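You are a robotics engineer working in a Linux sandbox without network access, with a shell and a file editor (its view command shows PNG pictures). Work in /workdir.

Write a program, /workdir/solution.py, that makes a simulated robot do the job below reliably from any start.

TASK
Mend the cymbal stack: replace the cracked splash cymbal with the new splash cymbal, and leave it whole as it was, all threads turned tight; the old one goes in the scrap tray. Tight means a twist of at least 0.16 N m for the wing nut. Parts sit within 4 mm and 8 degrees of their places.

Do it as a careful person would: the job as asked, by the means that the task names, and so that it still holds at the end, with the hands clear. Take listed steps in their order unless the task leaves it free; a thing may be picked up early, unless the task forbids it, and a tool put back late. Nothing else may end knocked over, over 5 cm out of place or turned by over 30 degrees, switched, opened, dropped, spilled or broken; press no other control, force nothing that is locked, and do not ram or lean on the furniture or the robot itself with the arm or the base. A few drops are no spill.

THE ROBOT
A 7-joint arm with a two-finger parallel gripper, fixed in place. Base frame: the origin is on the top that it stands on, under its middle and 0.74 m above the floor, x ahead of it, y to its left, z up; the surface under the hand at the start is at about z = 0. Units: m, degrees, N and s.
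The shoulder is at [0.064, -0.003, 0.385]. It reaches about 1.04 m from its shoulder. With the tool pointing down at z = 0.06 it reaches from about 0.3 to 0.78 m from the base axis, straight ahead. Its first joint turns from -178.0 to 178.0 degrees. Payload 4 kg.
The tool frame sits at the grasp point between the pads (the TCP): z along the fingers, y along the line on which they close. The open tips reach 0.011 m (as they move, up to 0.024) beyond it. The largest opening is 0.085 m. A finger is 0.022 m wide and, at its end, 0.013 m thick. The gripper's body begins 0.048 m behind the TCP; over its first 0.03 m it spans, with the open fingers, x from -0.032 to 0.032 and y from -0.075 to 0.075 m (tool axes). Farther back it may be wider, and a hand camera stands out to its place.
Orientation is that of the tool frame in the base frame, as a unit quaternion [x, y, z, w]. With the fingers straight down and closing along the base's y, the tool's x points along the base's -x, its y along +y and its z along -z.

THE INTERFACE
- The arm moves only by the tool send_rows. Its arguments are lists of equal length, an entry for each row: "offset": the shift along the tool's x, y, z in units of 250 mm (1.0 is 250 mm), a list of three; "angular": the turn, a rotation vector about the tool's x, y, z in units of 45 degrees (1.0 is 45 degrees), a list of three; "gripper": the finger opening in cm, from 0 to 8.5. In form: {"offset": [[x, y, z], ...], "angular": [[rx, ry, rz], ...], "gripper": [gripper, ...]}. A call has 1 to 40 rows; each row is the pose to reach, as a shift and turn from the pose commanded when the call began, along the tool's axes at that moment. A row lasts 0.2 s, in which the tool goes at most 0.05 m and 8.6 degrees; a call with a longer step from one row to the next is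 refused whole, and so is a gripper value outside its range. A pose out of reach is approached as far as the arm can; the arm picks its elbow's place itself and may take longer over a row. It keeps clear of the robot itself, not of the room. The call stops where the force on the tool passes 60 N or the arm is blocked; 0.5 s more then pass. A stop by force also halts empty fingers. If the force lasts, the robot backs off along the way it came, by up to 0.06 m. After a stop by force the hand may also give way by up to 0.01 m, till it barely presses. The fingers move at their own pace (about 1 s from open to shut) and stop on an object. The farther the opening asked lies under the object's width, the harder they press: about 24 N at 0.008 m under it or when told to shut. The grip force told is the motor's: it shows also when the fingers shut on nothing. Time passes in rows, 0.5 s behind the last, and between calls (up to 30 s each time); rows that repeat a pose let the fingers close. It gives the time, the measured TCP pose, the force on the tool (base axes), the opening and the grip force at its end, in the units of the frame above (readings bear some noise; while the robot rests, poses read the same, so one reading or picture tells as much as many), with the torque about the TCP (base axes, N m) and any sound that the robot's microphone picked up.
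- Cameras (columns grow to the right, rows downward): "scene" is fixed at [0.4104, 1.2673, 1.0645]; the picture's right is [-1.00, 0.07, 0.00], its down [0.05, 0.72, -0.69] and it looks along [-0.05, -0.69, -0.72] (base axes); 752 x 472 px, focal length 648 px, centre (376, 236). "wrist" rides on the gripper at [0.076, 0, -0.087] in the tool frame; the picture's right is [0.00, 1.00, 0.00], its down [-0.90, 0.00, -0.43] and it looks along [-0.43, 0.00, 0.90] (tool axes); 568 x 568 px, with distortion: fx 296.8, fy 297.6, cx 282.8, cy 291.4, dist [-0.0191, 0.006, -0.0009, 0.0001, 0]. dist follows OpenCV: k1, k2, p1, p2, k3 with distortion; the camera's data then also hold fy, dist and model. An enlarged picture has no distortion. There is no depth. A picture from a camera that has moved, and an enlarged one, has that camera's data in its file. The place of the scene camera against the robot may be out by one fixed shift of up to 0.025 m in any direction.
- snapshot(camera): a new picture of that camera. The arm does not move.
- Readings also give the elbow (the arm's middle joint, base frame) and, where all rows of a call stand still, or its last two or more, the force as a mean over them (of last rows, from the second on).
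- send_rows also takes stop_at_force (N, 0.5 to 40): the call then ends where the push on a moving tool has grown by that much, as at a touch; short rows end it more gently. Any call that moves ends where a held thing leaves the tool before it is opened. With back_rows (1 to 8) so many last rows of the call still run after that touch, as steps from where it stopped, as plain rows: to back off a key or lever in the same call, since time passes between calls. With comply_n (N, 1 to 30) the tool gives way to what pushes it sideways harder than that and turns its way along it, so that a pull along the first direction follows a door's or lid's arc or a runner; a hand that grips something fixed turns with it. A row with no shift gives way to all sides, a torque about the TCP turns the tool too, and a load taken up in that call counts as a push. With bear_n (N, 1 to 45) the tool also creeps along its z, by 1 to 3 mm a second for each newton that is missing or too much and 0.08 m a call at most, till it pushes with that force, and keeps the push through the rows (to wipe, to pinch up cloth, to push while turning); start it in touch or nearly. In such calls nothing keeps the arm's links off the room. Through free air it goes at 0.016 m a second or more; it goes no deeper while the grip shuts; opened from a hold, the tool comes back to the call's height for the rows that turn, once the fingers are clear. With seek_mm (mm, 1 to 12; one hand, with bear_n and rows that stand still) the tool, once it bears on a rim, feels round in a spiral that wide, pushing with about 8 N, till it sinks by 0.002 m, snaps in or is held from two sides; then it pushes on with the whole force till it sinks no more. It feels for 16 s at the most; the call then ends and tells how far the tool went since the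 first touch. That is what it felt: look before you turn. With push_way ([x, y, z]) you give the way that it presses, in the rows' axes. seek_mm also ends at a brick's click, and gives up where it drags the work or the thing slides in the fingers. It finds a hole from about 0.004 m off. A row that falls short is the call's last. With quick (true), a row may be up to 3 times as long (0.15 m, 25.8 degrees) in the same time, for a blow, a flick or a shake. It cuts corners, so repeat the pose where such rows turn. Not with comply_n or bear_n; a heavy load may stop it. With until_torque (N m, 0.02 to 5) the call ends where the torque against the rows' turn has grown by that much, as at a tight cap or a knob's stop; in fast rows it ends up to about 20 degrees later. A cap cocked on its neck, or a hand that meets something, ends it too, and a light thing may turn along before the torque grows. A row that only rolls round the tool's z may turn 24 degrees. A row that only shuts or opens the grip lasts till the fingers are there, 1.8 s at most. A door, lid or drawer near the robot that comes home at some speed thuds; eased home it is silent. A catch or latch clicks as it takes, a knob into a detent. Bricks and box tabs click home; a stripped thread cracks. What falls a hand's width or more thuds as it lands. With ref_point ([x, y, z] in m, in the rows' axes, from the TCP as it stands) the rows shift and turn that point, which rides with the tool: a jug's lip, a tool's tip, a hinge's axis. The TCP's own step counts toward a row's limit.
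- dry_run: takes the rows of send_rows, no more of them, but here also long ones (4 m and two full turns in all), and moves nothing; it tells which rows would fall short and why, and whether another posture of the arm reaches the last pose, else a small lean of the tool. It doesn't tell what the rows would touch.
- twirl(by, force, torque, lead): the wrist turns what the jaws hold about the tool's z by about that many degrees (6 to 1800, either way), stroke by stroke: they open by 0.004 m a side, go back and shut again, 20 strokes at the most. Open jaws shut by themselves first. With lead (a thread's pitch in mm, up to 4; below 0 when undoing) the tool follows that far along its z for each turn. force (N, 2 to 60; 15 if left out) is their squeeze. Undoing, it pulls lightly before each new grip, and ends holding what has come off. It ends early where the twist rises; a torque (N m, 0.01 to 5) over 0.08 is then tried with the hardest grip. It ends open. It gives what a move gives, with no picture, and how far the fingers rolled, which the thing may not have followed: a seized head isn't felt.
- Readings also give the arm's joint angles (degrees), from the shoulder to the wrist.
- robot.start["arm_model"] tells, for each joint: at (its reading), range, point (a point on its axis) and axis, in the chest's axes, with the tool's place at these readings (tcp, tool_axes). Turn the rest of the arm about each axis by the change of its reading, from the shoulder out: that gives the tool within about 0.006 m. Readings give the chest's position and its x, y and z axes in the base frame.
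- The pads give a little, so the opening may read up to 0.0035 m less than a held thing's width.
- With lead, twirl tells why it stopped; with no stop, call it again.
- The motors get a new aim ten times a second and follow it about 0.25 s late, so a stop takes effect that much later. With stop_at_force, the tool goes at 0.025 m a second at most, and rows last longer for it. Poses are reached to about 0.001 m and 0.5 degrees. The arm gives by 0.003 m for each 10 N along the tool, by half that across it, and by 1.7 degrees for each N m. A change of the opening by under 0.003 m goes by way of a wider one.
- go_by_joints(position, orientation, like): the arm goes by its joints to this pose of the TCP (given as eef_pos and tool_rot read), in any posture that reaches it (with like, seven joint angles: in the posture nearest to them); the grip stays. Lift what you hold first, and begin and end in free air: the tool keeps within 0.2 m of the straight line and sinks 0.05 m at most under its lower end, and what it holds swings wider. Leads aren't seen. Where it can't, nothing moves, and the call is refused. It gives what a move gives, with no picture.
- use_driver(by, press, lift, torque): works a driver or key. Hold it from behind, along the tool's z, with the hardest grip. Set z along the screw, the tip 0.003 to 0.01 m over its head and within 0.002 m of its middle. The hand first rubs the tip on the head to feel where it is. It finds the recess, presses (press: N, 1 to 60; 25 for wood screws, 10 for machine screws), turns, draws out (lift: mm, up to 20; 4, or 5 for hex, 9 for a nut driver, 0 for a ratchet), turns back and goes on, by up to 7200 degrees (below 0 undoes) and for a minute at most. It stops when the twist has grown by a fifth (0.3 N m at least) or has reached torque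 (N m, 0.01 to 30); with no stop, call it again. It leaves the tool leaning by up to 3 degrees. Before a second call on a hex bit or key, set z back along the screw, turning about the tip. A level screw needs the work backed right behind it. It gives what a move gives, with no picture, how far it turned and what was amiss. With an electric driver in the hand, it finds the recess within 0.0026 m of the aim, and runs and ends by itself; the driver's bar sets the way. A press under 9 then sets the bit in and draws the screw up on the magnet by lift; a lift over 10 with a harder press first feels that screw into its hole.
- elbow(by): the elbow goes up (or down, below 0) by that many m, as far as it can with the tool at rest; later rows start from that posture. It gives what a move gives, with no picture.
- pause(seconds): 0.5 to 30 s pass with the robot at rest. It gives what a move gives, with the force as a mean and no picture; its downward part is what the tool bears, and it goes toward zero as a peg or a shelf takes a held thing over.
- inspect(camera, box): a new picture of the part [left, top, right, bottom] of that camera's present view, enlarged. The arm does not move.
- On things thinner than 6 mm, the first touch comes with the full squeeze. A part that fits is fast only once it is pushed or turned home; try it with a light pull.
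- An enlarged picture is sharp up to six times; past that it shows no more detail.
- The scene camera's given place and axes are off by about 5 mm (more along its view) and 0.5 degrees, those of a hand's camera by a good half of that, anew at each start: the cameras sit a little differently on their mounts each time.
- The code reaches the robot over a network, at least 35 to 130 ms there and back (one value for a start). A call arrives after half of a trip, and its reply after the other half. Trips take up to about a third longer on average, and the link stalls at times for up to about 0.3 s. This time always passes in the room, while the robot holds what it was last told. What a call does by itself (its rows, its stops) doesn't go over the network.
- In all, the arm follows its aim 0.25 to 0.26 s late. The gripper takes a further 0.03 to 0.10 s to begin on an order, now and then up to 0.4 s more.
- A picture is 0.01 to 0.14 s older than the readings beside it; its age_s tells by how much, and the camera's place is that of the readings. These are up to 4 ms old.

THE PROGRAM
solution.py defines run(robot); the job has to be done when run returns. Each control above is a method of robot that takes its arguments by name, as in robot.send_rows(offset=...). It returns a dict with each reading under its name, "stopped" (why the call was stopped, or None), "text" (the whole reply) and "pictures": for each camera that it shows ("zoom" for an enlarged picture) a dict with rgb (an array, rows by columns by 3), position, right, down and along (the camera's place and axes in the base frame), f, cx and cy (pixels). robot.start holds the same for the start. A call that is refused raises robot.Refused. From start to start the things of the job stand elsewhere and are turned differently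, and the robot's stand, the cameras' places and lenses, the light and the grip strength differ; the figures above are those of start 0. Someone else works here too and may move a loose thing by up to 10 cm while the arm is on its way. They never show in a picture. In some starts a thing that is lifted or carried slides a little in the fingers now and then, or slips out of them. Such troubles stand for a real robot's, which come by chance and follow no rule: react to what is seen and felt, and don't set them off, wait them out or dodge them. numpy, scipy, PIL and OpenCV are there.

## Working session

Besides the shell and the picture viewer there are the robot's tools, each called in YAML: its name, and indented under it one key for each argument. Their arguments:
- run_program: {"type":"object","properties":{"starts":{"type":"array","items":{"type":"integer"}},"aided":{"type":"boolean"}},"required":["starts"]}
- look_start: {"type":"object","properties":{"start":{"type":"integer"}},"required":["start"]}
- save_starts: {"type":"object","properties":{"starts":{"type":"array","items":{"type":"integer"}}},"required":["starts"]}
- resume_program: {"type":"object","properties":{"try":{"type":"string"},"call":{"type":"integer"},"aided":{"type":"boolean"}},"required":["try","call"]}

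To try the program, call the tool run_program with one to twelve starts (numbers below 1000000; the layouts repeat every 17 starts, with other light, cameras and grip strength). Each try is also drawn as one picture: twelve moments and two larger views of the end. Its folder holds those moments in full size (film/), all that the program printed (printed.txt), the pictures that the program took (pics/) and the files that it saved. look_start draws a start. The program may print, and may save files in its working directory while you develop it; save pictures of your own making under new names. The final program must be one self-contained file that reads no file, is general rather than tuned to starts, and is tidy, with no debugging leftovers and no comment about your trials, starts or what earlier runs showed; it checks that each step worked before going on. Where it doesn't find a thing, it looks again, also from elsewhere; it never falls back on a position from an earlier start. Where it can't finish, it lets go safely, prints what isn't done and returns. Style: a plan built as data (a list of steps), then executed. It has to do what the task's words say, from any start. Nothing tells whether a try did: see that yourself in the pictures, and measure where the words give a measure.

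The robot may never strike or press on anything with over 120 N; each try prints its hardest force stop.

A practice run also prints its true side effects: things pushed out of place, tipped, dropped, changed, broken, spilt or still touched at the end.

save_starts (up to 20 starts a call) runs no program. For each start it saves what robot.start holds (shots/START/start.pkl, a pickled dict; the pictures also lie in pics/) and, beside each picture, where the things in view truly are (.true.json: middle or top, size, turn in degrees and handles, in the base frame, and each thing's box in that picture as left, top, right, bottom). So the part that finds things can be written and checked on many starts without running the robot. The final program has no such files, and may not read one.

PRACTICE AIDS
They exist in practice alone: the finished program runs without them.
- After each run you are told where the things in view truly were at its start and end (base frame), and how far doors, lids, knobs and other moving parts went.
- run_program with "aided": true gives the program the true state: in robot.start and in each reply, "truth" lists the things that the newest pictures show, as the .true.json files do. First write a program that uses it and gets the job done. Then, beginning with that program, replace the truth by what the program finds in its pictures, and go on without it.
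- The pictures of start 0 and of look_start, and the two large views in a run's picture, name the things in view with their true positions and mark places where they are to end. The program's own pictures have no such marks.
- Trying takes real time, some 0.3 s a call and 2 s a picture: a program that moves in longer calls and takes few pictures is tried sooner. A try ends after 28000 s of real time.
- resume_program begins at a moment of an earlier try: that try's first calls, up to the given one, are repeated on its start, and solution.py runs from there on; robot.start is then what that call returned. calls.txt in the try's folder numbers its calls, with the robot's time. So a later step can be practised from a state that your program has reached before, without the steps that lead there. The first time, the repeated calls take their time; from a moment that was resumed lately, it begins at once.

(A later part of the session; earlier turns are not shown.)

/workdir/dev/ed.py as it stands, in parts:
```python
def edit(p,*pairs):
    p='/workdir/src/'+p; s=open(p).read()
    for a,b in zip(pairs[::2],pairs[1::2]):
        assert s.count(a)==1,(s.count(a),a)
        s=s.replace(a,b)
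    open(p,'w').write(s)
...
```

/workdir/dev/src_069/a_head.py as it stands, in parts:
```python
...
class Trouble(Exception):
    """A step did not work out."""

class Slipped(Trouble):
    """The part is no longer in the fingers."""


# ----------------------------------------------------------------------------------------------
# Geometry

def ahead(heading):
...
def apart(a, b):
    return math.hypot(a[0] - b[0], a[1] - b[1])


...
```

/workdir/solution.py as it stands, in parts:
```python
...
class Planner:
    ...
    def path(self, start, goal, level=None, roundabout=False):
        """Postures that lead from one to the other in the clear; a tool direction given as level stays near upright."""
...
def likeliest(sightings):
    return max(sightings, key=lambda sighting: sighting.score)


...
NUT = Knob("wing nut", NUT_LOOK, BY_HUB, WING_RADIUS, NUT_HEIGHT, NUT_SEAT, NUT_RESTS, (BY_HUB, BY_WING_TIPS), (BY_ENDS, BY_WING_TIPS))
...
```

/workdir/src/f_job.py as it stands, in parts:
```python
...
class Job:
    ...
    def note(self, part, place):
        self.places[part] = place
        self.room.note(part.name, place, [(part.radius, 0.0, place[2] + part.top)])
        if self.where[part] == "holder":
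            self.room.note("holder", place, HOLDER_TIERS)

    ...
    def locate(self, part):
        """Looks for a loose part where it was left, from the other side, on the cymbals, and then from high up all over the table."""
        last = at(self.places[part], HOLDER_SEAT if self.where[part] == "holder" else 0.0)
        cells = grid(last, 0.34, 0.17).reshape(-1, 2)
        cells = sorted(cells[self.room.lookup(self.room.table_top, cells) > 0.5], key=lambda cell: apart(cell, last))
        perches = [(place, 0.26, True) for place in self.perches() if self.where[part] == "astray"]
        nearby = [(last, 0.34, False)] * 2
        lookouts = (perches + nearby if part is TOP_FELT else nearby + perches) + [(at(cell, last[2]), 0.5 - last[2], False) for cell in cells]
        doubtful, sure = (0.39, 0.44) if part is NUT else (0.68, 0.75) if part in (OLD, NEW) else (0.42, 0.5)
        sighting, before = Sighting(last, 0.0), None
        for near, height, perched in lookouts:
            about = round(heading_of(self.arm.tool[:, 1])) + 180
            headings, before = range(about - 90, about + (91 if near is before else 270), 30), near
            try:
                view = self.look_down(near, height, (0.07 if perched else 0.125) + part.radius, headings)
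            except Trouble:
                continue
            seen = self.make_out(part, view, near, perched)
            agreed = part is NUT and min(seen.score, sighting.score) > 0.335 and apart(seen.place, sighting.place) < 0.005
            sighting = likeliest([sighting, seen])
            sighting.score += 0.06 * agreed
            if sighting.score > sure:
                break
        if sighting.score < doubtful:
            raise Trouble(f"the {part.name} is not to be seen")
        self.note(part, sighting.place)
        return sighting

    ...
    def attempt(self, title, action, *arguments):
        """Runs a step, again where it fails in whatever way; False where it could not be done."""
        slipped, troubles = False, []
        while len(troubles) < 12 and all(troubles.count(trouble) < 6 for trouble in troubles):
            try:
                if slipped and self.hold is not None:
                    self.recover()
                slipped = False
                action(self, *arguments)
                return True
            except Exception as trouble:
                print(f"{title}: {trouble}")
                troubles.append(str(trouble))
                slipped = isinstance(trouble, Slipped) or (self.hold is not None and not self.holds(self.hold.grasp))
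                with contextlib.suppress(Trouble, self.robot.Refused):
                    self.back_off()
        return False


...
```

run_program:
  starts: [163,158,153,129,156,159,161,164,166,169,106,162]
  aided: true

```text
start 163: the program ran to its end; ended at 952 s after 336 calls; force stops 0; side effects: stack nut is still touched; picture: runs/071_start163/film.png
truly, at the start (base frame, m): cymbal stand middle [0.12, 0.47, 0.075], turned 90.0 degrees; new splash cymbal middle [0.124, 0.703, 0.074], turned 74.0 degrees; cup chime middle [0.12, 0.47, 0.131], turned 90.0 degrees; cymbal felt middle [0.12, 0.47, 0.129], turned 90.0 degrees; wing nut middle [0.12, 0.47, 0.147], turned 90.0 degrees; cracked splash cymbal middle [0.12, 0.47, 0.101], turned 90.0 degrees; scrap tray top [0.03, 0.24, 0.004], turned 90.0 degrees
truly, at the end (base frame, m): cymbal stand middle [0.121, 0.467, 0.075], turned 93.0 degrees; new splash cymbal middle [0.124, 0.703, 0.074], turned 74.0 degrees; cup chime middle [0.122, 0.467, 0.131], turned 157.0 degrees; cymbal felt middle [0.122, 0.467, 0.129], turned 160.0 degrees; wing nut middle [0.26, 0.537, 0.087], turned -138.0 degrees; cracked splash cymbal middle [0.121, 0.466, 0.101], turned 94.0 degrees; cymbal holder middle [0.124, 0.703, 0.046], turned 74.0 degrees; scrap tray middle [0.03, 0.24, 0.013], turned 90.0 degrees; cymbal leaflet middle [-0.117, 0.784, 0.133], turned 92.0 degrees
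drop 0
get: the wing nut is not to be seen
  seen t90 s0.43 true t 15 r12 tray143
get: the fingers missed the wing nut
  seen t140 s0.52 true t 15 r180 tray234
  took lean 45 0.068 gap 20.5 True 135.0
get: anew
  seen t0 s0.65 true t 0 r201 tray87
  took lean 0 0.036 gap 22.1 False 0
  got it
drop 1
  seen t90 s0.47 true t 90 r98 tray229
  took lean 25 0.05 gap 16.5 True 90
get: anew
  seen t90 s0.47 true t 90 r154 tray246
  took lean 12 0.068 gap 48.9 True 0
get: anew
  seen t0 s0.46 true t 0 r155 tray237
  took lean 0 0.036 gap 21.9 False 0
  got it
Done.

start 158: the program ran to its end; ended at 470 s after 203 calls; force stops 0; side effects: stack nut is still touched; picture: runs/071_start158/film.png
truly, at the start (base frame, m): cymbal stand middle [0.396, 0.353, 0.075], turned -135.0 degrees; new splash cymbal middle [0.297, 0.186, 0.074], turned -153.0 degrees; cup chime middle [0.396, 0.353, 0.131], turned -135.0 degrees; cymbal felt middle [0.396, 0.353, 0.129], turned -135.0 degrees; wing nut middle [0.396, 0.353, 0.147], turned -135.0 degrees; cracked splash cymbal middle [0.396, 0.353, 0.101], turned -135.0 degrees; scrap tray top [0.63, 0.449, 0.004], turned -135.0 degrees; cymbal holder middle [0.297, 0.186, 0.046], turned -153.0 degrees; cymbal leaflet middle [0.368, -0.046, 0.133], turned -134.0 degrees; scrap tray middle [0.63, 0.449, 0.013], turned -135.0 degrees
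truly, at the end (base frame, m): cymbal stand middle [0.396, 0.353, 0.075], turned -135.0 degrees; new splash cymbal middle [0.297, 0.186, 0.074], turned -153.0 degrees; cup chime middle [0.396, 0.353, 0.131], turned -134.0 degrees; wing nut middle [0.407, 0.503, 0.087], turned 3.0 degrees; cracked splash cymbal middle [0.396, 0.353, 0.101], turned -135.0 degrees; scrap tray top [0.63, 0.449, 0.004], turned -135.0 degrees; scrap tray middle [0.63, 0.449, 0.013], turned -135.0 degrees; cymbal holder middle [0.297, 0.186, 0.046], turned -153.0 degrees
drop 0
  seen t90 s0.49 true t 90 r201 tray320
  took lean 25 0.068 gap 20.0 True 0
get: anew
  seen t0 s0.54 true t 0 r237 tray361
  took lean 0 0.036 gap 22.2 False 0
  got it
drop 1
  seen t0 s0.61 true t 0 r143 tray103
  took lean 0 0.036 gap 22.1 False 0
  got it
drop 2
  seen t0 s0.74 true t 0 r210 tray215
  took lean 45 0.068 gap 49.9 True 0
get: anew
  seen t0 s0.75 true t 0 r231 tray122
  took lean 0 0.036 gap 22.0 False 0
  got it
drop 3
  seen t0 s0.74 true t 0 r150 tray100
  took lean 0 0.036 gap 21.9 False 0
  got it
Done.

start 153: the program ran to its end; ended at 499 s after 202 calls; force stops 0; side effects: stack nut is still touched; picture: runs/071_start153/film.png
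truly, at the start (base frame, m): cymbal stand middle [0.361, 0.389, 0.075], turned -135.0 degrees; new splash cymbal middle [0.248, 0.198, 0.074], turned -150.0 degrees; cymbal felt middle [0.361, 0.389, 0.115], turned -135.0 degrees; cup chime middle [0.361, 0.389, 0.131], turned -135.0 degrees; cymbal felt middle [0.361, 0.389, 0.129], turned -135.0 degrees; wing nut middle [0.361, 0.389, 0.147], turned -135.0 degrees; cracked splash cymbal middle [0.361, 0.389, 0.101], turned -135.0 degrees; scrap tray top [0.601, 0.491, 0.004], turned -138.0 degrees
truly, at the end (base frame, m): cymbal stand middle [0.361, 0.389, 0.075], turned -135.0 degrees; new splash cymbal middle [0.248, 0.198, 0.074], turned -150.0 degrees; cymbal felt middle [0.361, 0.389, 0.115], turned -132.0 degrees; cup chime middle [0.361, 0.389, 0.131], turned -128.0 degrees; cymbal felt middle [0.361, 0.389, 0.129], turned -128.0 degrees; wing nut middle [0.484, 0.286, 0.087], turned 106.0 degrees; cracked splash cymbal middle [0.36, 0.389, 0.101], turned -135.0 degrees; scrap tray top [0.601, 0.491, 0.004], turned -138.0 degrees; scrap tray middle [0.601, 0.491, 0.013], turned -138.0 degrees; cymbal holder middle [0.248, 0.198, 0.046], turned -150.0 degrees; cymbal leaflet middle [0.339, 0.001, 0.133], turned -135.0 degrees; folded teal t-shirt middle [0.722, 0.474, -0.184], turned -134.0 degrees; folded teal t-shirt middle [0.73, 0.474, -0.204], turned -136.0 degrees; short block middle [0.461, 0.353, -0.333], turned -135.0 degrees; shirt board middle [0.728, 0.474, -0.217], turned -135.0 degrees
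drop 0
  seen t90 s0.47 true t 90 r127 tray197
  took lean 0 0.05 gap 17.7 True 90
get: anew
  seen t90 s0.48 true t 90 r205 tray77
  took lean 25 0.068 gap 48.9 True 0
get: the part left the fingers
  seen t90 s0.51 true t 90 r178 tray71
  took lean 0 0.068 gap 49.0 True 0
get: anew
  seen t0 s0.66 true t 0 r218 tray103
  took lean 0 0.036 gap 22.0 False 0
  got it
drop 1
  seen t0 s0.55 true t 11 r204 tray210
  took lean 35 0.068 gap 49.6 True 0
get: anew
  seen t0 s0.56 true t 0 r160 tray124
  took lean 0 0.036 gap 22.0 False 0
  got it
Done.

start 129: the program ran to its end; ended at 1429 s after 436 calls; force stops 0; side effects: stack nut on the floor; picture: runs/071_start129/film.png
truly, at the start (base frame, m): cymbal stand middle [0.12, 0.47, 0.075], turned 90.0 degrees; new splash cymbal middle [0.124, 0.703, 0.074], turned 74.0 degrees; cup chime middle [0.12, 0.47, 0.131], turned 90.0 degrees; cymbal felt middle [0.12, 0.47, 0.129], turned 90.0 degrees; wing nut middle [0.12, 0.47, 0.147], turned 90.0 degrees; cracked splash cymbal middle [0.12, 0.47, 0.101], turned 90.0 degrees; scrap tray top [0.03, 0.24, 0.004], turned 90.0 degrees
truly, at the end (base frame, m): cymbal stand middle [0.12, 0.47, 0.075], turned 90.0 degrees; new splash cymbal middle [0.124, 0.703, 0.074], turned 74.0 degrees; cup chime middle [0.12, 0.47, 0.131], turned 90.0 degrees; cymbal felt middle [0.12, 0.47, 0.129], turned 90.0 degrees; cracked splash cymbal middle [0.12, 0.47, 0.101], turned 90.0 degrees; scrap tray top [0.03, 0.24, 0.004], turned 90.0 degrees
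drop 0
  seen t90 s0.44 true t 90 r230 tray352
  took lean 45 0.068 gap 48.6 True 90
get: anew
get: the wing nut is not to be seen
  seen t90 s0.39 true t 90 r444 tray487
get: no clear way for the arm
get: the wing nut is not to be seen
get: the wing nut is not to be seen
get: the wing nut is not to be seen
get: the wing nut is not to be seen
get: the wing nut is not to be seen
Done.

start 156: the program ran to its end; ended at 485 s after 207 calls; force stops 0; side effects: stack nut is still touched; picture: runs/071_start156/film.png
truly, at the start (base frame, m): cymbal stand middle [0.361, 0.389, 0.075], turned -135.0 degrees; new splash cymbal middle [0.265, 0.222, 0.074], turned -124.0 degrees; cymbal felt middle [0.361, 0.389, 0.115], turned -135.0 degrees; cup chime middle [0.361, 0.389, 0.131], turned -135.0 degrees; cymbal felt middle [0.361, 0.389, 0.129], turned -135.0 degrees; wing nut middle [0.361, 0.389, 0.147], turned -135.0 degrees; cracked splash cymbal middle [0.361, 0.389, 0.101], turned -135.0 degrees; scrap tray top [0.632, 0.5, 0.004], turned -145.0 degrees
truly, at the end (base frame, m): cymbal stand middle [0.361, 0.389, 0.075], turned -135.0 degrees; new splash cymbal middle [0.265, 0.222, 0.074], turned -124.0 degrees; cymbal felt middle [0.361, 0.389, 0.115], turned -135.0 degrees; cup chime middle [0.361, 0.389, 0.131], turned -135.0 degrees; cymbal felt middle [0.361, 0.389, 0.129], turned -135.0 degrees; wing nut middle [0.548, 0.321, 0.087], turned -46.0 degrees; cracked splash cymbal middle [0.361, 0.389, 0.101], turned -135.0 degrees; scrap tray top [0.632, 0.5, 0.004], turned -145.0 degrees; scrap tray middle [0.632, 0.5, 0.013], turned -145.0 degrees; cymbal holder middle [0.265, 0.222, 0.046], turned -124.0 degrees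; cymbal leaflet middle [0.353, 0.014, 0.133], turned -135.0 degrees; folded teal t-shirt middle [0.722, 0.474, -0.184], turned -134.0 degrees; folded teal t-shirt middle [0.73, 0.474, -0.204], turned -136.0 degrees; shirt board middle [0.728, 0.474, -0.217], turned -135.0 degrees; short block middle [0.51, 0.402, -0.333], turned -135.0 degrees
drop 0
  seen t0 s0.76 true t 0 r152 tray39
  took lean 0 0.036 gap 21.9 False 0
  got it
drop 1
  seen t0 s0.61 true t 0 r126 tray265
  took lean 25 0.036 gap 22.1 True 0
get: anew
  seen t0 s0.71 true t 0 r160 tray141
  took lean 0 0.036 gap 21.7 False 0
  got it
drop 2
  seen t90 s0.48 true t 90 r178 tray170
  took lean 25 0.05 gap 15.9 True 90.0
get: anew
  seen t90 s0.51 true t 90 r184 tray84
  took lean 25 0.068 gap 20.8 True 0
get: anew
  seen t0 s0.62 true t 0 r199 tray72
  took lean 0 0.036 gap 22.0 False 0
  got it
Done.

start 159: the program ran to its end; ended at 548 s after 234 calls; force stops 0; side effects: stack nut is still touched; picture: runs/071_start159/film.png
truly, at the start (base frame, m): cymbal stand middle [0.389, -0.361, 0.075], turned 135.0 degrees; new splash cymbal middle [0.211, -0.232, 0.074], turned 107.0 degrees; cup chime middle [0.389, -0.361, 0.131], turned 135.0 degrees; cymbal felt middle [0.389, -0.361, 0.129], turned 135.0 degrees; wing nut middle [0.389, -0.361, 0.147], turned 135.0 degrees; cracked splash cymbal middle [0.389, -0.361, 0.101], turned 135.0 degrees; scrap tray top [0.488, -0.587, 0.004], turned 135.0 degrees
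truly, at the end (base frame, m): cymbal stand middle [0.389, -0.361, 0.075], turned 135.0 degrees; new splash cymbal middle [0.211, -0.232, 0.074], turned 107.0 degrees; cymbal felt middle [0.388, -0.361, 0.115], turned 134.0 degrees; cup chime middle [0.389, -0.362, 0.131], turned 136.0 degrees; cymbal felt middle [0.389, -0.361, 0.129], turned 136.0 degrees; wing nut middle [0.41, -0.2, 0.087], turned 136.0 degrees; cracked splash cymbal middle [0.389, -0.361, 0.101], turned 135.0 degrees; scrap tray top [0.488, -0.587, 0.004], turned 135.0 degrees; cymbal holder middle [0.211, -0.232, 0.046], turned 107.0 degrees; scrap tray middle [0.488, -0.587, 0.013], turned 135.0 degrees; cymbal leaflet middle [-0.009, -0.326, 0.133], turned 136.0 degrees
drop 0
  seen t90 s0.51 true t 90 r111 tray201
  took lean 12 0.05 gap 17.7 True 90
get: anew
  seen t90 s0.50 true t 90 r158 tray262
  took lean 25 0.068 gap 32.6 True 0
get: anew
  seen t0 s0.48 true t 0 r168 tray268
  took lean 0 0.036 gap 22.1 False 0
  got it
drop 1
  seen t140 s0.50 true t 140 r231 tray358
  took lean 0 0.068 gap 49.9 True 90.0
get: anew
  seen t90 s0.51 true t 90 r156 tray263
  took lean 0 0.068 gap 48.6 True 0
get: anew
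  seen t0 s0.45 true t 0 r162 tray260
  took lean 0 0.036 gap 22.1 False 0
  got it
Done.

start 161: the program ran to its end; ended at 485 s after 207 calls; force stops 0; side effects: stack nut is still touched; picture: runs/071_start161/film.png
truly, at the start (base frame, m): cymbal stand middle [0.53, 0.02, 0.075], turned 180.0 degrees; new splash cymbal middle [0.309, 0.043, 0.074], turned -178.0 degrees; cup chime middle [0.53, 0.02, 0.131], turned -180.0 degrees; cymbal felt middle [0.53, 0.02, 0.129], turned 180.0 degrees; wing nut middle [0.53, 0.02, 0.147], turned 180.0 degrees; cracked splash cymbal middle [0.53, 0.02, 0.101], turned -180.0 degrees; scrap tray top [0.785, -0.118, 0.004], turned -176.0 degrees; cymbal holder middle [0.309, 0.043, 0.046], turned -178.0 degrees
truly, at the end (base frame, m): cymbal stand middle [0.53, 0.02, 0.075], turned 180.0 degrees; new splash cymbal middle [0.306, 0.046, 0.074], turned -175.0 degrees; cup chime middle [0.529, 0.019, 0.131], turned 61.0 degrees; cymbal felt middle [0.53, 0.019, 0.129], turned 15.0 degrees; wing nut middle [0.419, 0.157, 0.087], turned -143.0 degrees; cracked splash cymbal middle [0.531, 0.02, 0.101], turned 144.0 degrees; scrap tray top [0.785, -0.118, 0.004], turned -176.0 degrees; cymbal holder middle [0.307, 0.045, 0.046], turned -177.0 degrees; cymbal leaflet middle [0.298, -0.225, 0.133], turned 180.0 degrees
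drop 0
  seen t0 s0.62 true t 0 r274 tray52
  took lean 12 0.036 gap 21.7 True 0
get: anew
  seen t0 s0.74 true t 0 r237 tray84
  took lean 0 0.036 gap 21.7 False 0
  got it
drop 1
  seen t0 s0.61 true t 0 r208 tray41
  took lean 0 0.036 gap 22.0 False 0
  got it
drop 2
  seen t0 s0.62 true t 0 r182 tray299
  took lean 25 0.068 gap 50.0 True 0
get: anew
  seen t0 s0.55 true t 0 r190 tray81
  took lean 0 0.036 gap 22.0 False 0
  got it
drop 3
  seen t0 s0.66 true t 0 r176 tray316
  took lean 0 0.036 gap 22.0 False 0
  got it
Done.

start 164: the program ran to its end; ended at 2876 s after 861 calls; force stops 0; side effects: none; picture: runs/071_start164/film.png
truly, at the start (base frame, m): cymbal stand middle [0.318, -0.36, 0.075], turned 135.0 degrees; new splash cymbal middle [0.184, -0.219, 0.074], turned 137.0 degrees; cup chime middle [0.318, -0.361, 0.131], turned 135.0 degrees; cymbal felt middle [0.318, -0.361, 0.129], turned 135.0 degrees; wing nut middle [0.318, -0.36, 0.147], turned 135.0 degrees; cracked splash cymbal middle [0.318, -0.36, 0.101], turned 135.0 degrees; scrap tray top [0.41, -0.632, 0.004], turned 140.0 degrees; cymbal holder middle [0.184, -0.219, 0.046], turned 137.0 degrees
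truly, at the end (base frame, m): cymbal stand middle [0.318, -0.36, 0.075], turned 135.0 degrees; new splash cymbal middle [0.195, -0.192, 0.074], turned 140.0 degrees; cup chime middle [0.318, -0.36, 0.131], turned 173.0 degrees; cymbal felt middle [0.318, -0.36, 0.129], turned -179.0 degrees; cracked splash cymbal middle [0.319, -0.36, 0.101], turned 175.0 degrees; scrap tray top [0.41, -0.632, 0.004], turned 140.0 degrees; cymbal leaflet middle [0.0, -0.305, 0.133], turned 155.0 degrees
drop 0
  seen t0 s0.88 true t 0 r140 tray170
  took lean 35 0.036 gap 22.0 True 0
get: anew
  seen t0 s0.73 true t 0 r191 tray92
  took lean 0 0.036 gap 22.1 False 0
  got it
drop 1
  seen t0 s0.83 true t 0 r168 tray140
  took lean 0 0.036 gap 22.0 False 0
  got it
drop 2
  seen t0 s0.67 true t 0 r161 tray301
  took lean 0 0.036 gap 21.9 False 0
  got it
drop 3
  seen t90 s0.39 true t 140 r227 tray351
get: no clear way for the arm
get: the wing nut is not to be seen
get: the wing nut is not to be seen
get: the wing nut is not to be seen
get: the wing nut is not to be seen
  seen t90 s0.40 true t 140 r16 tray164
get: the fingers missed the wing nut
  seen t90 s0.41 true t 140 r33 tray155
get: the fingers missed the wing nut
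  seen t90 s0.43 true t 140 r15 tray158
get: the fingers missed the wing nut
get: the wing nut is not to be seen
get: the wing nut is not to be seen
Done.

start 166: the program ran to its end; ended at 2241 s after 716 calls; force stops 0; side effects: none; picture: runs/071_start166/film.png
truly, at the start (base frame, m): cymbal stand middle [0.361, 0.389, 0.075], turned -135.0 degrees; new splash cymbal middle [0.223, 0.189, 0.074], turned -136.0 degrees; cymbal felt middle [0.361, 0.389, 0.115], turned -135.0 degrees; cup chime middle [0.361, 0.389, 0.131], turned -135.0 degrees; cymbal felt middle [0.361, 0.389, 0.129], turned -135.0 degrees; wing nut middle [0.361, 0.389, 0.147], turned -135.0 degrees; cracked splash cymbal middle [0.361, 0.389, 0.101], turned -135.0 degrees; scrap tray top [0.631, 0.503, 0.004], turned -144.0 degrees
truly, at the end (base frame, m): cymbal stand middle [0.361, 0.389, 0.075], turned -135.0 degrees; new splash cymbal middle [0.223, 0.189, 0.074], turned -136.0 degrees; cymbal felt middle [0.36, 0.389, 0.115], turned -135.0 degrees; cup chime middle [0.36, 0.389, 0.131], turned -140.0 degrees; cymbal felt middle [0.36, 0.388, 0.129], turned -138.0 degrees; wing nut middle [0.217, 0.259, 0.01], turned 113.0 degrees; cracked splash cymbal middle [0.361, 0.389, 0.101], turned -135.0 degrees; scrap tray top [0.631, 0.503, 0.004], turned -144.0 degrees; scrap tray middle [0.631, 0.503, 0.013], turned -144.0 degrees
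drop 0
  seen t0 s0.71 true t 0 r210 tray154
  took lean 0 0.036 gap 21.7 False 0
  got it
drop 1
get: the wing nut is not to be seen
  seen t90 s0.43 true t 90 r16 tray193
get: the fingers missed the wing nut
  seen t90 s0.41 true t 90 r16 tray192
get: the fingers missed the wing nut
  seen t90 s0.40 true t 90 r338 tray422
get: the fingers touched something on the way to the wing nut
get: the wing nut is not to be seen
  seen t90 s0.46 true t 90 r18 tray203
get: the fingers missed the wing nut
get: the wing nut is not to be seen
  seen t90 s0.41 true t 90 r312 tray371
get: no clear way for the arm
get: the wing nut is not to be seen
get: the wing nut is not to be seen
get: the wing nut is not to be seen
Done.

start 169: the program ran to its end; ended at 2676 s after 837 calls; force stops 0; side effects: stack nut on the floor; picture: runs/071_start169/film.png
truly, at the start (base frame, m): cymbal stand middle [0.361, 0.318, 0.075], turned -135.0 degrees; new splash cymbal middle [0.245, 0.161, 0.074], turned -152.0 degrees; cymbal felt middle [0.361, 0.318, 0.115], turned -135.0 degrees; cup chime middle [0.361, 0.318, 0.131], turned -135.0 degrees; cymbal felt middle [0.361, 0.318, 0.129], turned -135.0 degrees; wing nut middle [0.361, 0.318, 0.147], turned -135.0 degrees; cracked splash cymbal middle [0.361, 0.318, 0.101], turned -135.0 degrees; scrap tray top [0.614, 0.415, 0.004], turned -131.0 degrees; cymbal leaflet middle [0.33, -0.078, 0.133], turned -137.0 degrees; cymbal holder middle [0.245, 0.161, 0.046], turned -152.0 degrees
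truly, at the end (base frame, m): cymbal stand middle [0.36, 0.318, 0.075], turned -135.0 degrees; new splash cymbal middle [0.245, 0.161, 0.074], turned -152.0 degrees; cymbal felt middle [0.36, 0.319, 0.115], turned -134.0 degrees; cup chime middle [0.36, 0.319, 0.131], turned -142.0 degrees; cymbal felt middle [0.361, 0.319, 0.129], turned -143.0 degrees; cracked splash cymbal middle [0.359, 0.318, 0.101], turned -133.0 degrees; scrap tray top [0.614, 0.415, 0.004], turned -131.0 degrees; cymbal holder middle [0.245, 0.161, 0.046], turned -152.0 degrees; scrap tray middle [0.614, 0.415, 0.013], turned -131.0 degrees; cymbal leaflet middle [0.33, -0.078, 0.133], turned -137.0 degrees
drop 0
  seen t0 s0.62 true t 0 r190 tray153
  took lean 0 0.036 gap 22.1 False 0
  got it
drop 1
  seen t90 s0.58 true t 90 r240 tray156
  took lean 12 0.068 gap 48.6 True 90
get: anew
  seen t0 s0.66 true t 0 r156 tray70
  took lean 0 0.036 gap 22.3 False 0
  got it
drop 2
  seen t90 s0.56 true t 90 r118 tray250
get: the part left the fingers
  seen t0 s0.40 true t 10 r341 tray268
get: no clear way for the arm
get: the wing nut is not to be seen
  seen t90 s0.39 true t 2 r33 tray139
get: the fingers missed the wing nut
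  seen t90 s0.43 true t 90 r15 tray145
get: the fingers missed the wing nut
  seen t90 s0.39 true t 90 r15 tray145
get: the fingers missed the wing nut
get: the wing nut is not to be seen
get: the wing nut is not to be seen
  seen t90 s0.41 true t 90 r17 tray139
get: the fingers missed the wing nut
  seen t90 s0.41 true t 90 r33 tray152
get: the fingers missed the wing nut
  seen t90 s0.41 true t 90 r17 tray143
get: the fingers missed the wing nut
Done.

start 106: the program ran to its end; ended at 334 s after 126 calls; force stops 0; side effects: none; picture: runs/071_start106/film.png
truly, at the start (base frame, m): cymbal stand middle [0.361, 0.389, 0.075], turned -135.0 degrees; new splash cymbal middle [0.185, 0.302, 0.074], turned -139.0 degrees; cymbal felt middle [0.361, 0.389, 0.115], turned -135.0 degrees; cup chime middle [0.361, 0.389, 0.131], turned -135.0 degrees; cymbal felt middle [0.361, 0.389, 0.129], turned -135.0 degrees; wing nut middle [0.361, 0.389, 0.147], turned -135.0 degrees; cracked splash cymbal middle [0.361, 0.389, 0.101], turned -135.0 degrees; scrap tray top [0.631, 0.48, 0.004], turned -135.0 degrees; cymbal holder middle [0.185, 0.302, 0.046], turned -139.0 degrees
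truly, at the end (base frame, m): cymbal stand middle [0.361, 0.389, 0.075], turned -135.0 degrees; new splash cymbal middle [0.185, 0.302, 0.074], turned -139.0 degrees; cup chime middle [0.361, 0.389, 0.131], turned -135.0 degrees; cymbal felt middle [0.361, 0.389, 0.129], turned -135.0 degrees; wing nut middle [0.355, 0.207, 0.011], turned 108.0 degrees; cracked splash cymbal middle [0.361, 0.389, 0.101], turned -135.0 degrees; scrap tray top [0.631, 0.48, 0.004], turned -135.0 degrees; cymbal leaflet middle [0.373, 0.043, 0.133], turned -131.0 degrees; cymbal holder middle [0.185, 0.302, 0.046], turned -139.0 degrees
drop 0
  seen t140 s0.60 true t 139 r180 tray285
get: no clear way for the arm
  seen t140 s0.66 true t 139 r180 tray285
get: no clear way for the arm
  seen t140 s0.66 true t 139 r180 tray285
get: no clear way for the arm
  seen t140 s0.66 true t 139 r180 tray285
get: no clear way for the arm
  seen t140 s0.66 true t 139 r180 tray285
get: no clear way for the arm
  seen t140 s0.66 true t 139 r180 tray285
get: no clear way for the arm
Done.

start 162: the program ran to its end; ended at 2058 s after 642 calls; force stops 0; side effects: stack nut on the floor; picture: runs/071_start162/film.png
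truly, at the start (base frame, m): cymbal stand middle [0.361, 0.389, 0.075], turned -135.0 degrees; new splash cymbal middle [0.191, 0.284, 0.074], turned -157.0 degrees; cymbal felt middle [0.361, 0.389, 0.115], turned -135.0 degrees; cup chime middle [0.361, 0.389, 0.131], turned -135.0 degrees; cymbal felt middle [0.361, 0.389, 0.129], turned -135.0 degrees; wing nut middle [0.361, 0.389, 0.147], turned -135.0 degrees; cracked splash cymbal middle [0.361, 0.389, 0.101], turned -135.0 degrees; scrap tray top [0.636, 0.474, 0.004], turned -125.0 degrees; cymbal holder middle [0.191, 0.284, 0.046], turned -157.0 degrees
truly, at the end (base frame, m): cymbal stand middle [0.361, 0.389, 0.075], turned -135.0 degrees; new splash cymbal middle [0.191, 0.284, 0.074], turned -157.0 degrees; cymbal felt middle [0.361, 0.389, 0.115], turned -134.0 degrees; cup chime middle [0.36, 0.389, 0.131], turned -131.0 degrees; cymbal felt middle [0.361, 0.389, 0.129], turned -131.0 degrees; cracked splash cymbal middle [0.361, 0.389, 0.101], turned -135.0 degrees; scrap tray top [0.637, 0.473, 0.004], turned -125.0 degrees; cymbal leaflet middle [0.359, 0.076, 0.133], turned -132.0 degrees; cymbal holder middle [0.191, 0.284, 0.046], turned -157.0 degrees
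drop 0
  seen t90 s0.45 true t 90 r239 tray31
  took lean 0 0.068 gap 48.9 True 0
get: the part left the fingers
get: the wing nut is not to be seen
get: the wing nut is not to be seen
get: the wing nut is not to be seen
get: the wing nut is not to be seen
  seen t90 s0.40 true t 90 r33 tray161
get: the fingers missed the wing nut
  seen t90 s0.39 true t 90 r286 tray146
get: no clear way for the arm
get: the wing nut is not to be seen
  seen t90 s0.43 true t 90 r18 tray152
get: the fingers missed the wing nut
get: the wing nut is not to be seen
Done.
```

```bash
cd /workdir && for f in runs/071_*/trace.txt; do echo $f $(grep -c "leant" $f) $(grep -m1 "leant" $f | cut -c1-170); done; python3 - <<'EOF'
import sys; sys.path.insert(0,'dev')
from ed import *
edit('a_head.py','''class Slipped(Trouble):
    """The part is no longer in the fingers."""
''','''class Slipped(Trouble):
    """The part is no longer in the fingers."""


class Lost(Trouble):
    """A search of the whole table did not show the part."""
''')
edit('f_job.py',
'''            agreed = part is NUT and min(seen.score, sighting.score) > 0.335 and apart(seen.place, sighting.place) < 0.005
            sighting = likeliest([sighting, seen])
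            sighting.score += 0.06 * agreed
''','''            agreed = min(seen.score, sighting.score) > 0.335 and apart(seen.place, sighting.place) < 0.005
            sighting = likeliest([sighting, seen])
            sighting.score += 0.06 * (agreed and part is NUT and near is last)
''',
'''            raise Trouble(f"the {part.name} is not to be seen")
        self.note(part, sighting.place)''','''            raise Lost(f"the {part.name} is not to be seen")
        self.note(part, sighting.place)''',
'''                troubles.append(str(trouble))
''','''                troubles += [str(trouble)] * (3 if isinstance(trouble, Lost) else 1)
''')
EOF
dev/build.sh final; diff dev/final_069.py solution.py; cp solution.py dev/final_072.py; python3 dev/t69.py | tail -3
```

```text
runs/071_start106/trace.txt 0
runs/071_start129/trace.txt 0
runs/071_start153/trace.txt 0
runs/071_start156/trace.txt 0
runs/071_start158/trace.txt 0
runs/071_start159/trace.txt 0
runs/071_start161/trace.txt 0
runs/071_start162/trace.txt 0
runs/071_start163/trace.txt 0
runs/071_start164/trace.txt 0
runs/071_start166/trace.txt 0
runs/071_start169/trace.txt 0
1979 solution.py
61a62,65
> class Lost(Trouble):
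>     """A search of the whole table did not show the part."""
> 
> 
254a259,263
>     def moved(self, to, angle, way=None):
>         """The same work, turned about the upright through the origin and then shifted to a place."""
>         swing = turn(angle * UP)
>         return Station([(to + swing @ place, swing @ axes) for place, axes in self.poses], way, self.cost)
> 
427a437,445
>     def rise(self, height):
>         """Lifts the open hand to a height; an arm that stands close to the mast swings away from it as it does."""
>         postures = self.joints + np.outer((0, -15, 15), np.eye(7)[0])
>         best = np.minimum(self.planner.clearance(postures), -0.01).argmax()
>         _, _, places, axes = self.planner.chain.frames(postures)
>         if best:
>             self.travel(postures[[best]], (at(places[best], max(places[best, 2], height)), axes[best]))
>         self.move(at(self.tcp, max(self.tcp[2], height)), opening=0.085)
> 
994,995c1012,1015
<         hold = Hold(self, grasp, bore, upright, makeshift=lean != 0 or grasp is not self.grasp)
<         cost = abs(lean) / 2.5 + (sighting.tilt - abs(righting)) / 1.5 + 8 * (grasp is not self.grasp)
---
>         tilt = sighting.tilt - abs(righting)
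>         lying = Sighting(0 * UP, 1.0, sighting.heading, max(tilt, 90) if tilt > 40 else 0)
>         hold = Hold(self, grasp, bore, upright, makeshift=lean != 0 or grasp is not self.grasp, lying=lying)
>         cost = abs(lean) / 2.5 + tilt / 1.5 + 8 * (grasp is not self.grasp)
998c1018
<     def stations(self, sighting, leans):
---
>     def stations(self, sighting, leans=(0, 12, -12, 25, -25, 35, 45)):
1043c1063
<     A makeshift hold will do to set the part down, but not to put it on the rod.
---
>     A makeshift hold will do to set the part down, but not to put it on the rod; lying tells how it then comes to rest.
1050a1071
>     lying: Sighting = None
1129c1150
<         self.overviews = []
---
>         self.overviews, self.failed_grips = [], []
1178c1199
<         self.arm.move(at(self.arm.tcp, max(self.arm.tcp[2], 0.43)), opening=0.085)
---
>         self.arm.rise(0.43)
1297c1318,1321
<             sighting = likeliest([sighting, self.make_out(part, view, near, perched)])
---
>             seen = self.make_out(part, view, near, perched)
>             agreed = min(seen.score, sighting.score) > 0.335 and apart(seen.place, sighting.place) < 0.005
>             sighting = likeliest([sighting, seen])
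>             sighting.score += 0.06 * (agreed and part is NUT and near is last)
1301c1325
<             raise Trouble(f"the {part.name} is not to be seen")
---
>             raise Lost(f"the {part.name} is not to be seen")
1345c1369
<         self.hold, self.where[hold.part] = hold, "hand"
---
>         self.hold, self.where[hold.part], self.failed_grips = hold, "hand", []
1389c1413
<         stations = part.stations(sighting, (0,) if raised else (0, 12, -12, 25, -25, 35, 45))
---
>         stations = part.stations(sighting, (0,)) if raised else part.stations(sighting)
1393c1417,1418
<             station.cost += 30 * max(1 - np.abs(self.room.off_tray(tips) + 0.002).min() / 0.02, 0)
---
>             station.cost += 45 * max(1 - np.abs(self.room.off_tray(tips) + 0.002).min() / 0.022, 0)
>             station.cost += 20 * sum(apart(grip, place) < 0.02 and abs(axes[:, 1] @ line) > 0.9 for place, line in self.failed_grips)
1402a1428
>         self.failed_grips.append((grip, axes[:, 1]))
1488,1496c1514,1525
<         """Ways to set the held part down where the hand has room to take it up again by its usual grasp."""
<         hold, usual = self.hold, self.hold.part.grasp
< 
<         def poses(spot, tool):
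<             again = spot + usual.over * UP, facing(heading_of(tool[:, 1]) + hold.grasp.swings[0] - usual.swings[0])
<             return [(spot + rise * UP - tool @ hold.bore, tool) for rise in (0.06, 0.0)] + [again] * hold.makeshift
< 
<         return [Station(poses(spot, turn(angle * UP) @ hold.axes.T), cost=cost + 10 * hold.makeshift * apart(spot, self.arm.tcp))
<                 for spot, cost in self.free_spots(hold.part)[:50] for angle in range(0, 360, 45)]
---
>         """Ways to set the held part down; after a makeshift hold, so that the hand has room for a good grasp on it as it then lies."""
>         hold, tool = self.hold, self.hold.axes.T
>         poses = [(rise * UP - tool @ hold.bore, tool) for rise in (0.06, 0.0)]
>         spots = [(spot, angle, cost) for spot, cost in self.free_spots(hold.part)[:50] for angle in range(0, 360, 45)]
>         stations = [Station(poses, cost=cost).moved(spot, angle) for spot, angle, cost in spots]
>         if hold.makeshift:
>             grasps = sorted(hold.part.stations(hold.lying), key=lambda grasp: grasp.cost)[:3]
>             again = [grasp.moved(spot, angle, i) for i, (spot, angle, _) in enumerate(spots) for grasp in grasps]
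>             costs = {grasp.way: grasp.cost for grasp in reversed(self.planner.rank(again, self.arm.joints))}
>             for i, station in enumerate(stations):
>                 station.cost += costs.get(i, 100) / 2 + 10 * apart(spots[i][0], self.arm.tcp)
>         return stations
1527c1556,1557
<         if not any(not self.sink(-0.014, 0.002) and self.bore()[2] < (0.018 if part is CHIME else 0.011) for _ in range(4)):
---
>         down = 0.018 if part is CHIME or self.hold.makeshift else 0.011
>         if not any(not self.sink(-0.014, 0.002) and self.bore()[2] < down for _ in range(4)):
1902c1932
<                 troubles.append(str(trouble))
---
>                 troubles += [str(trouble)] * (3 if isinstance(trouble, Lost) else 1)
   5.9 [565.6  219.36  24.14] [ 0.24 -0.73 -0.64]
   6.6 [565.6  194.36  24.14] [ 0.24 -0.73 -0.64]
   8.1 [529.78 248.13  24.14] [ 0.73  0.24 -0.64]
```

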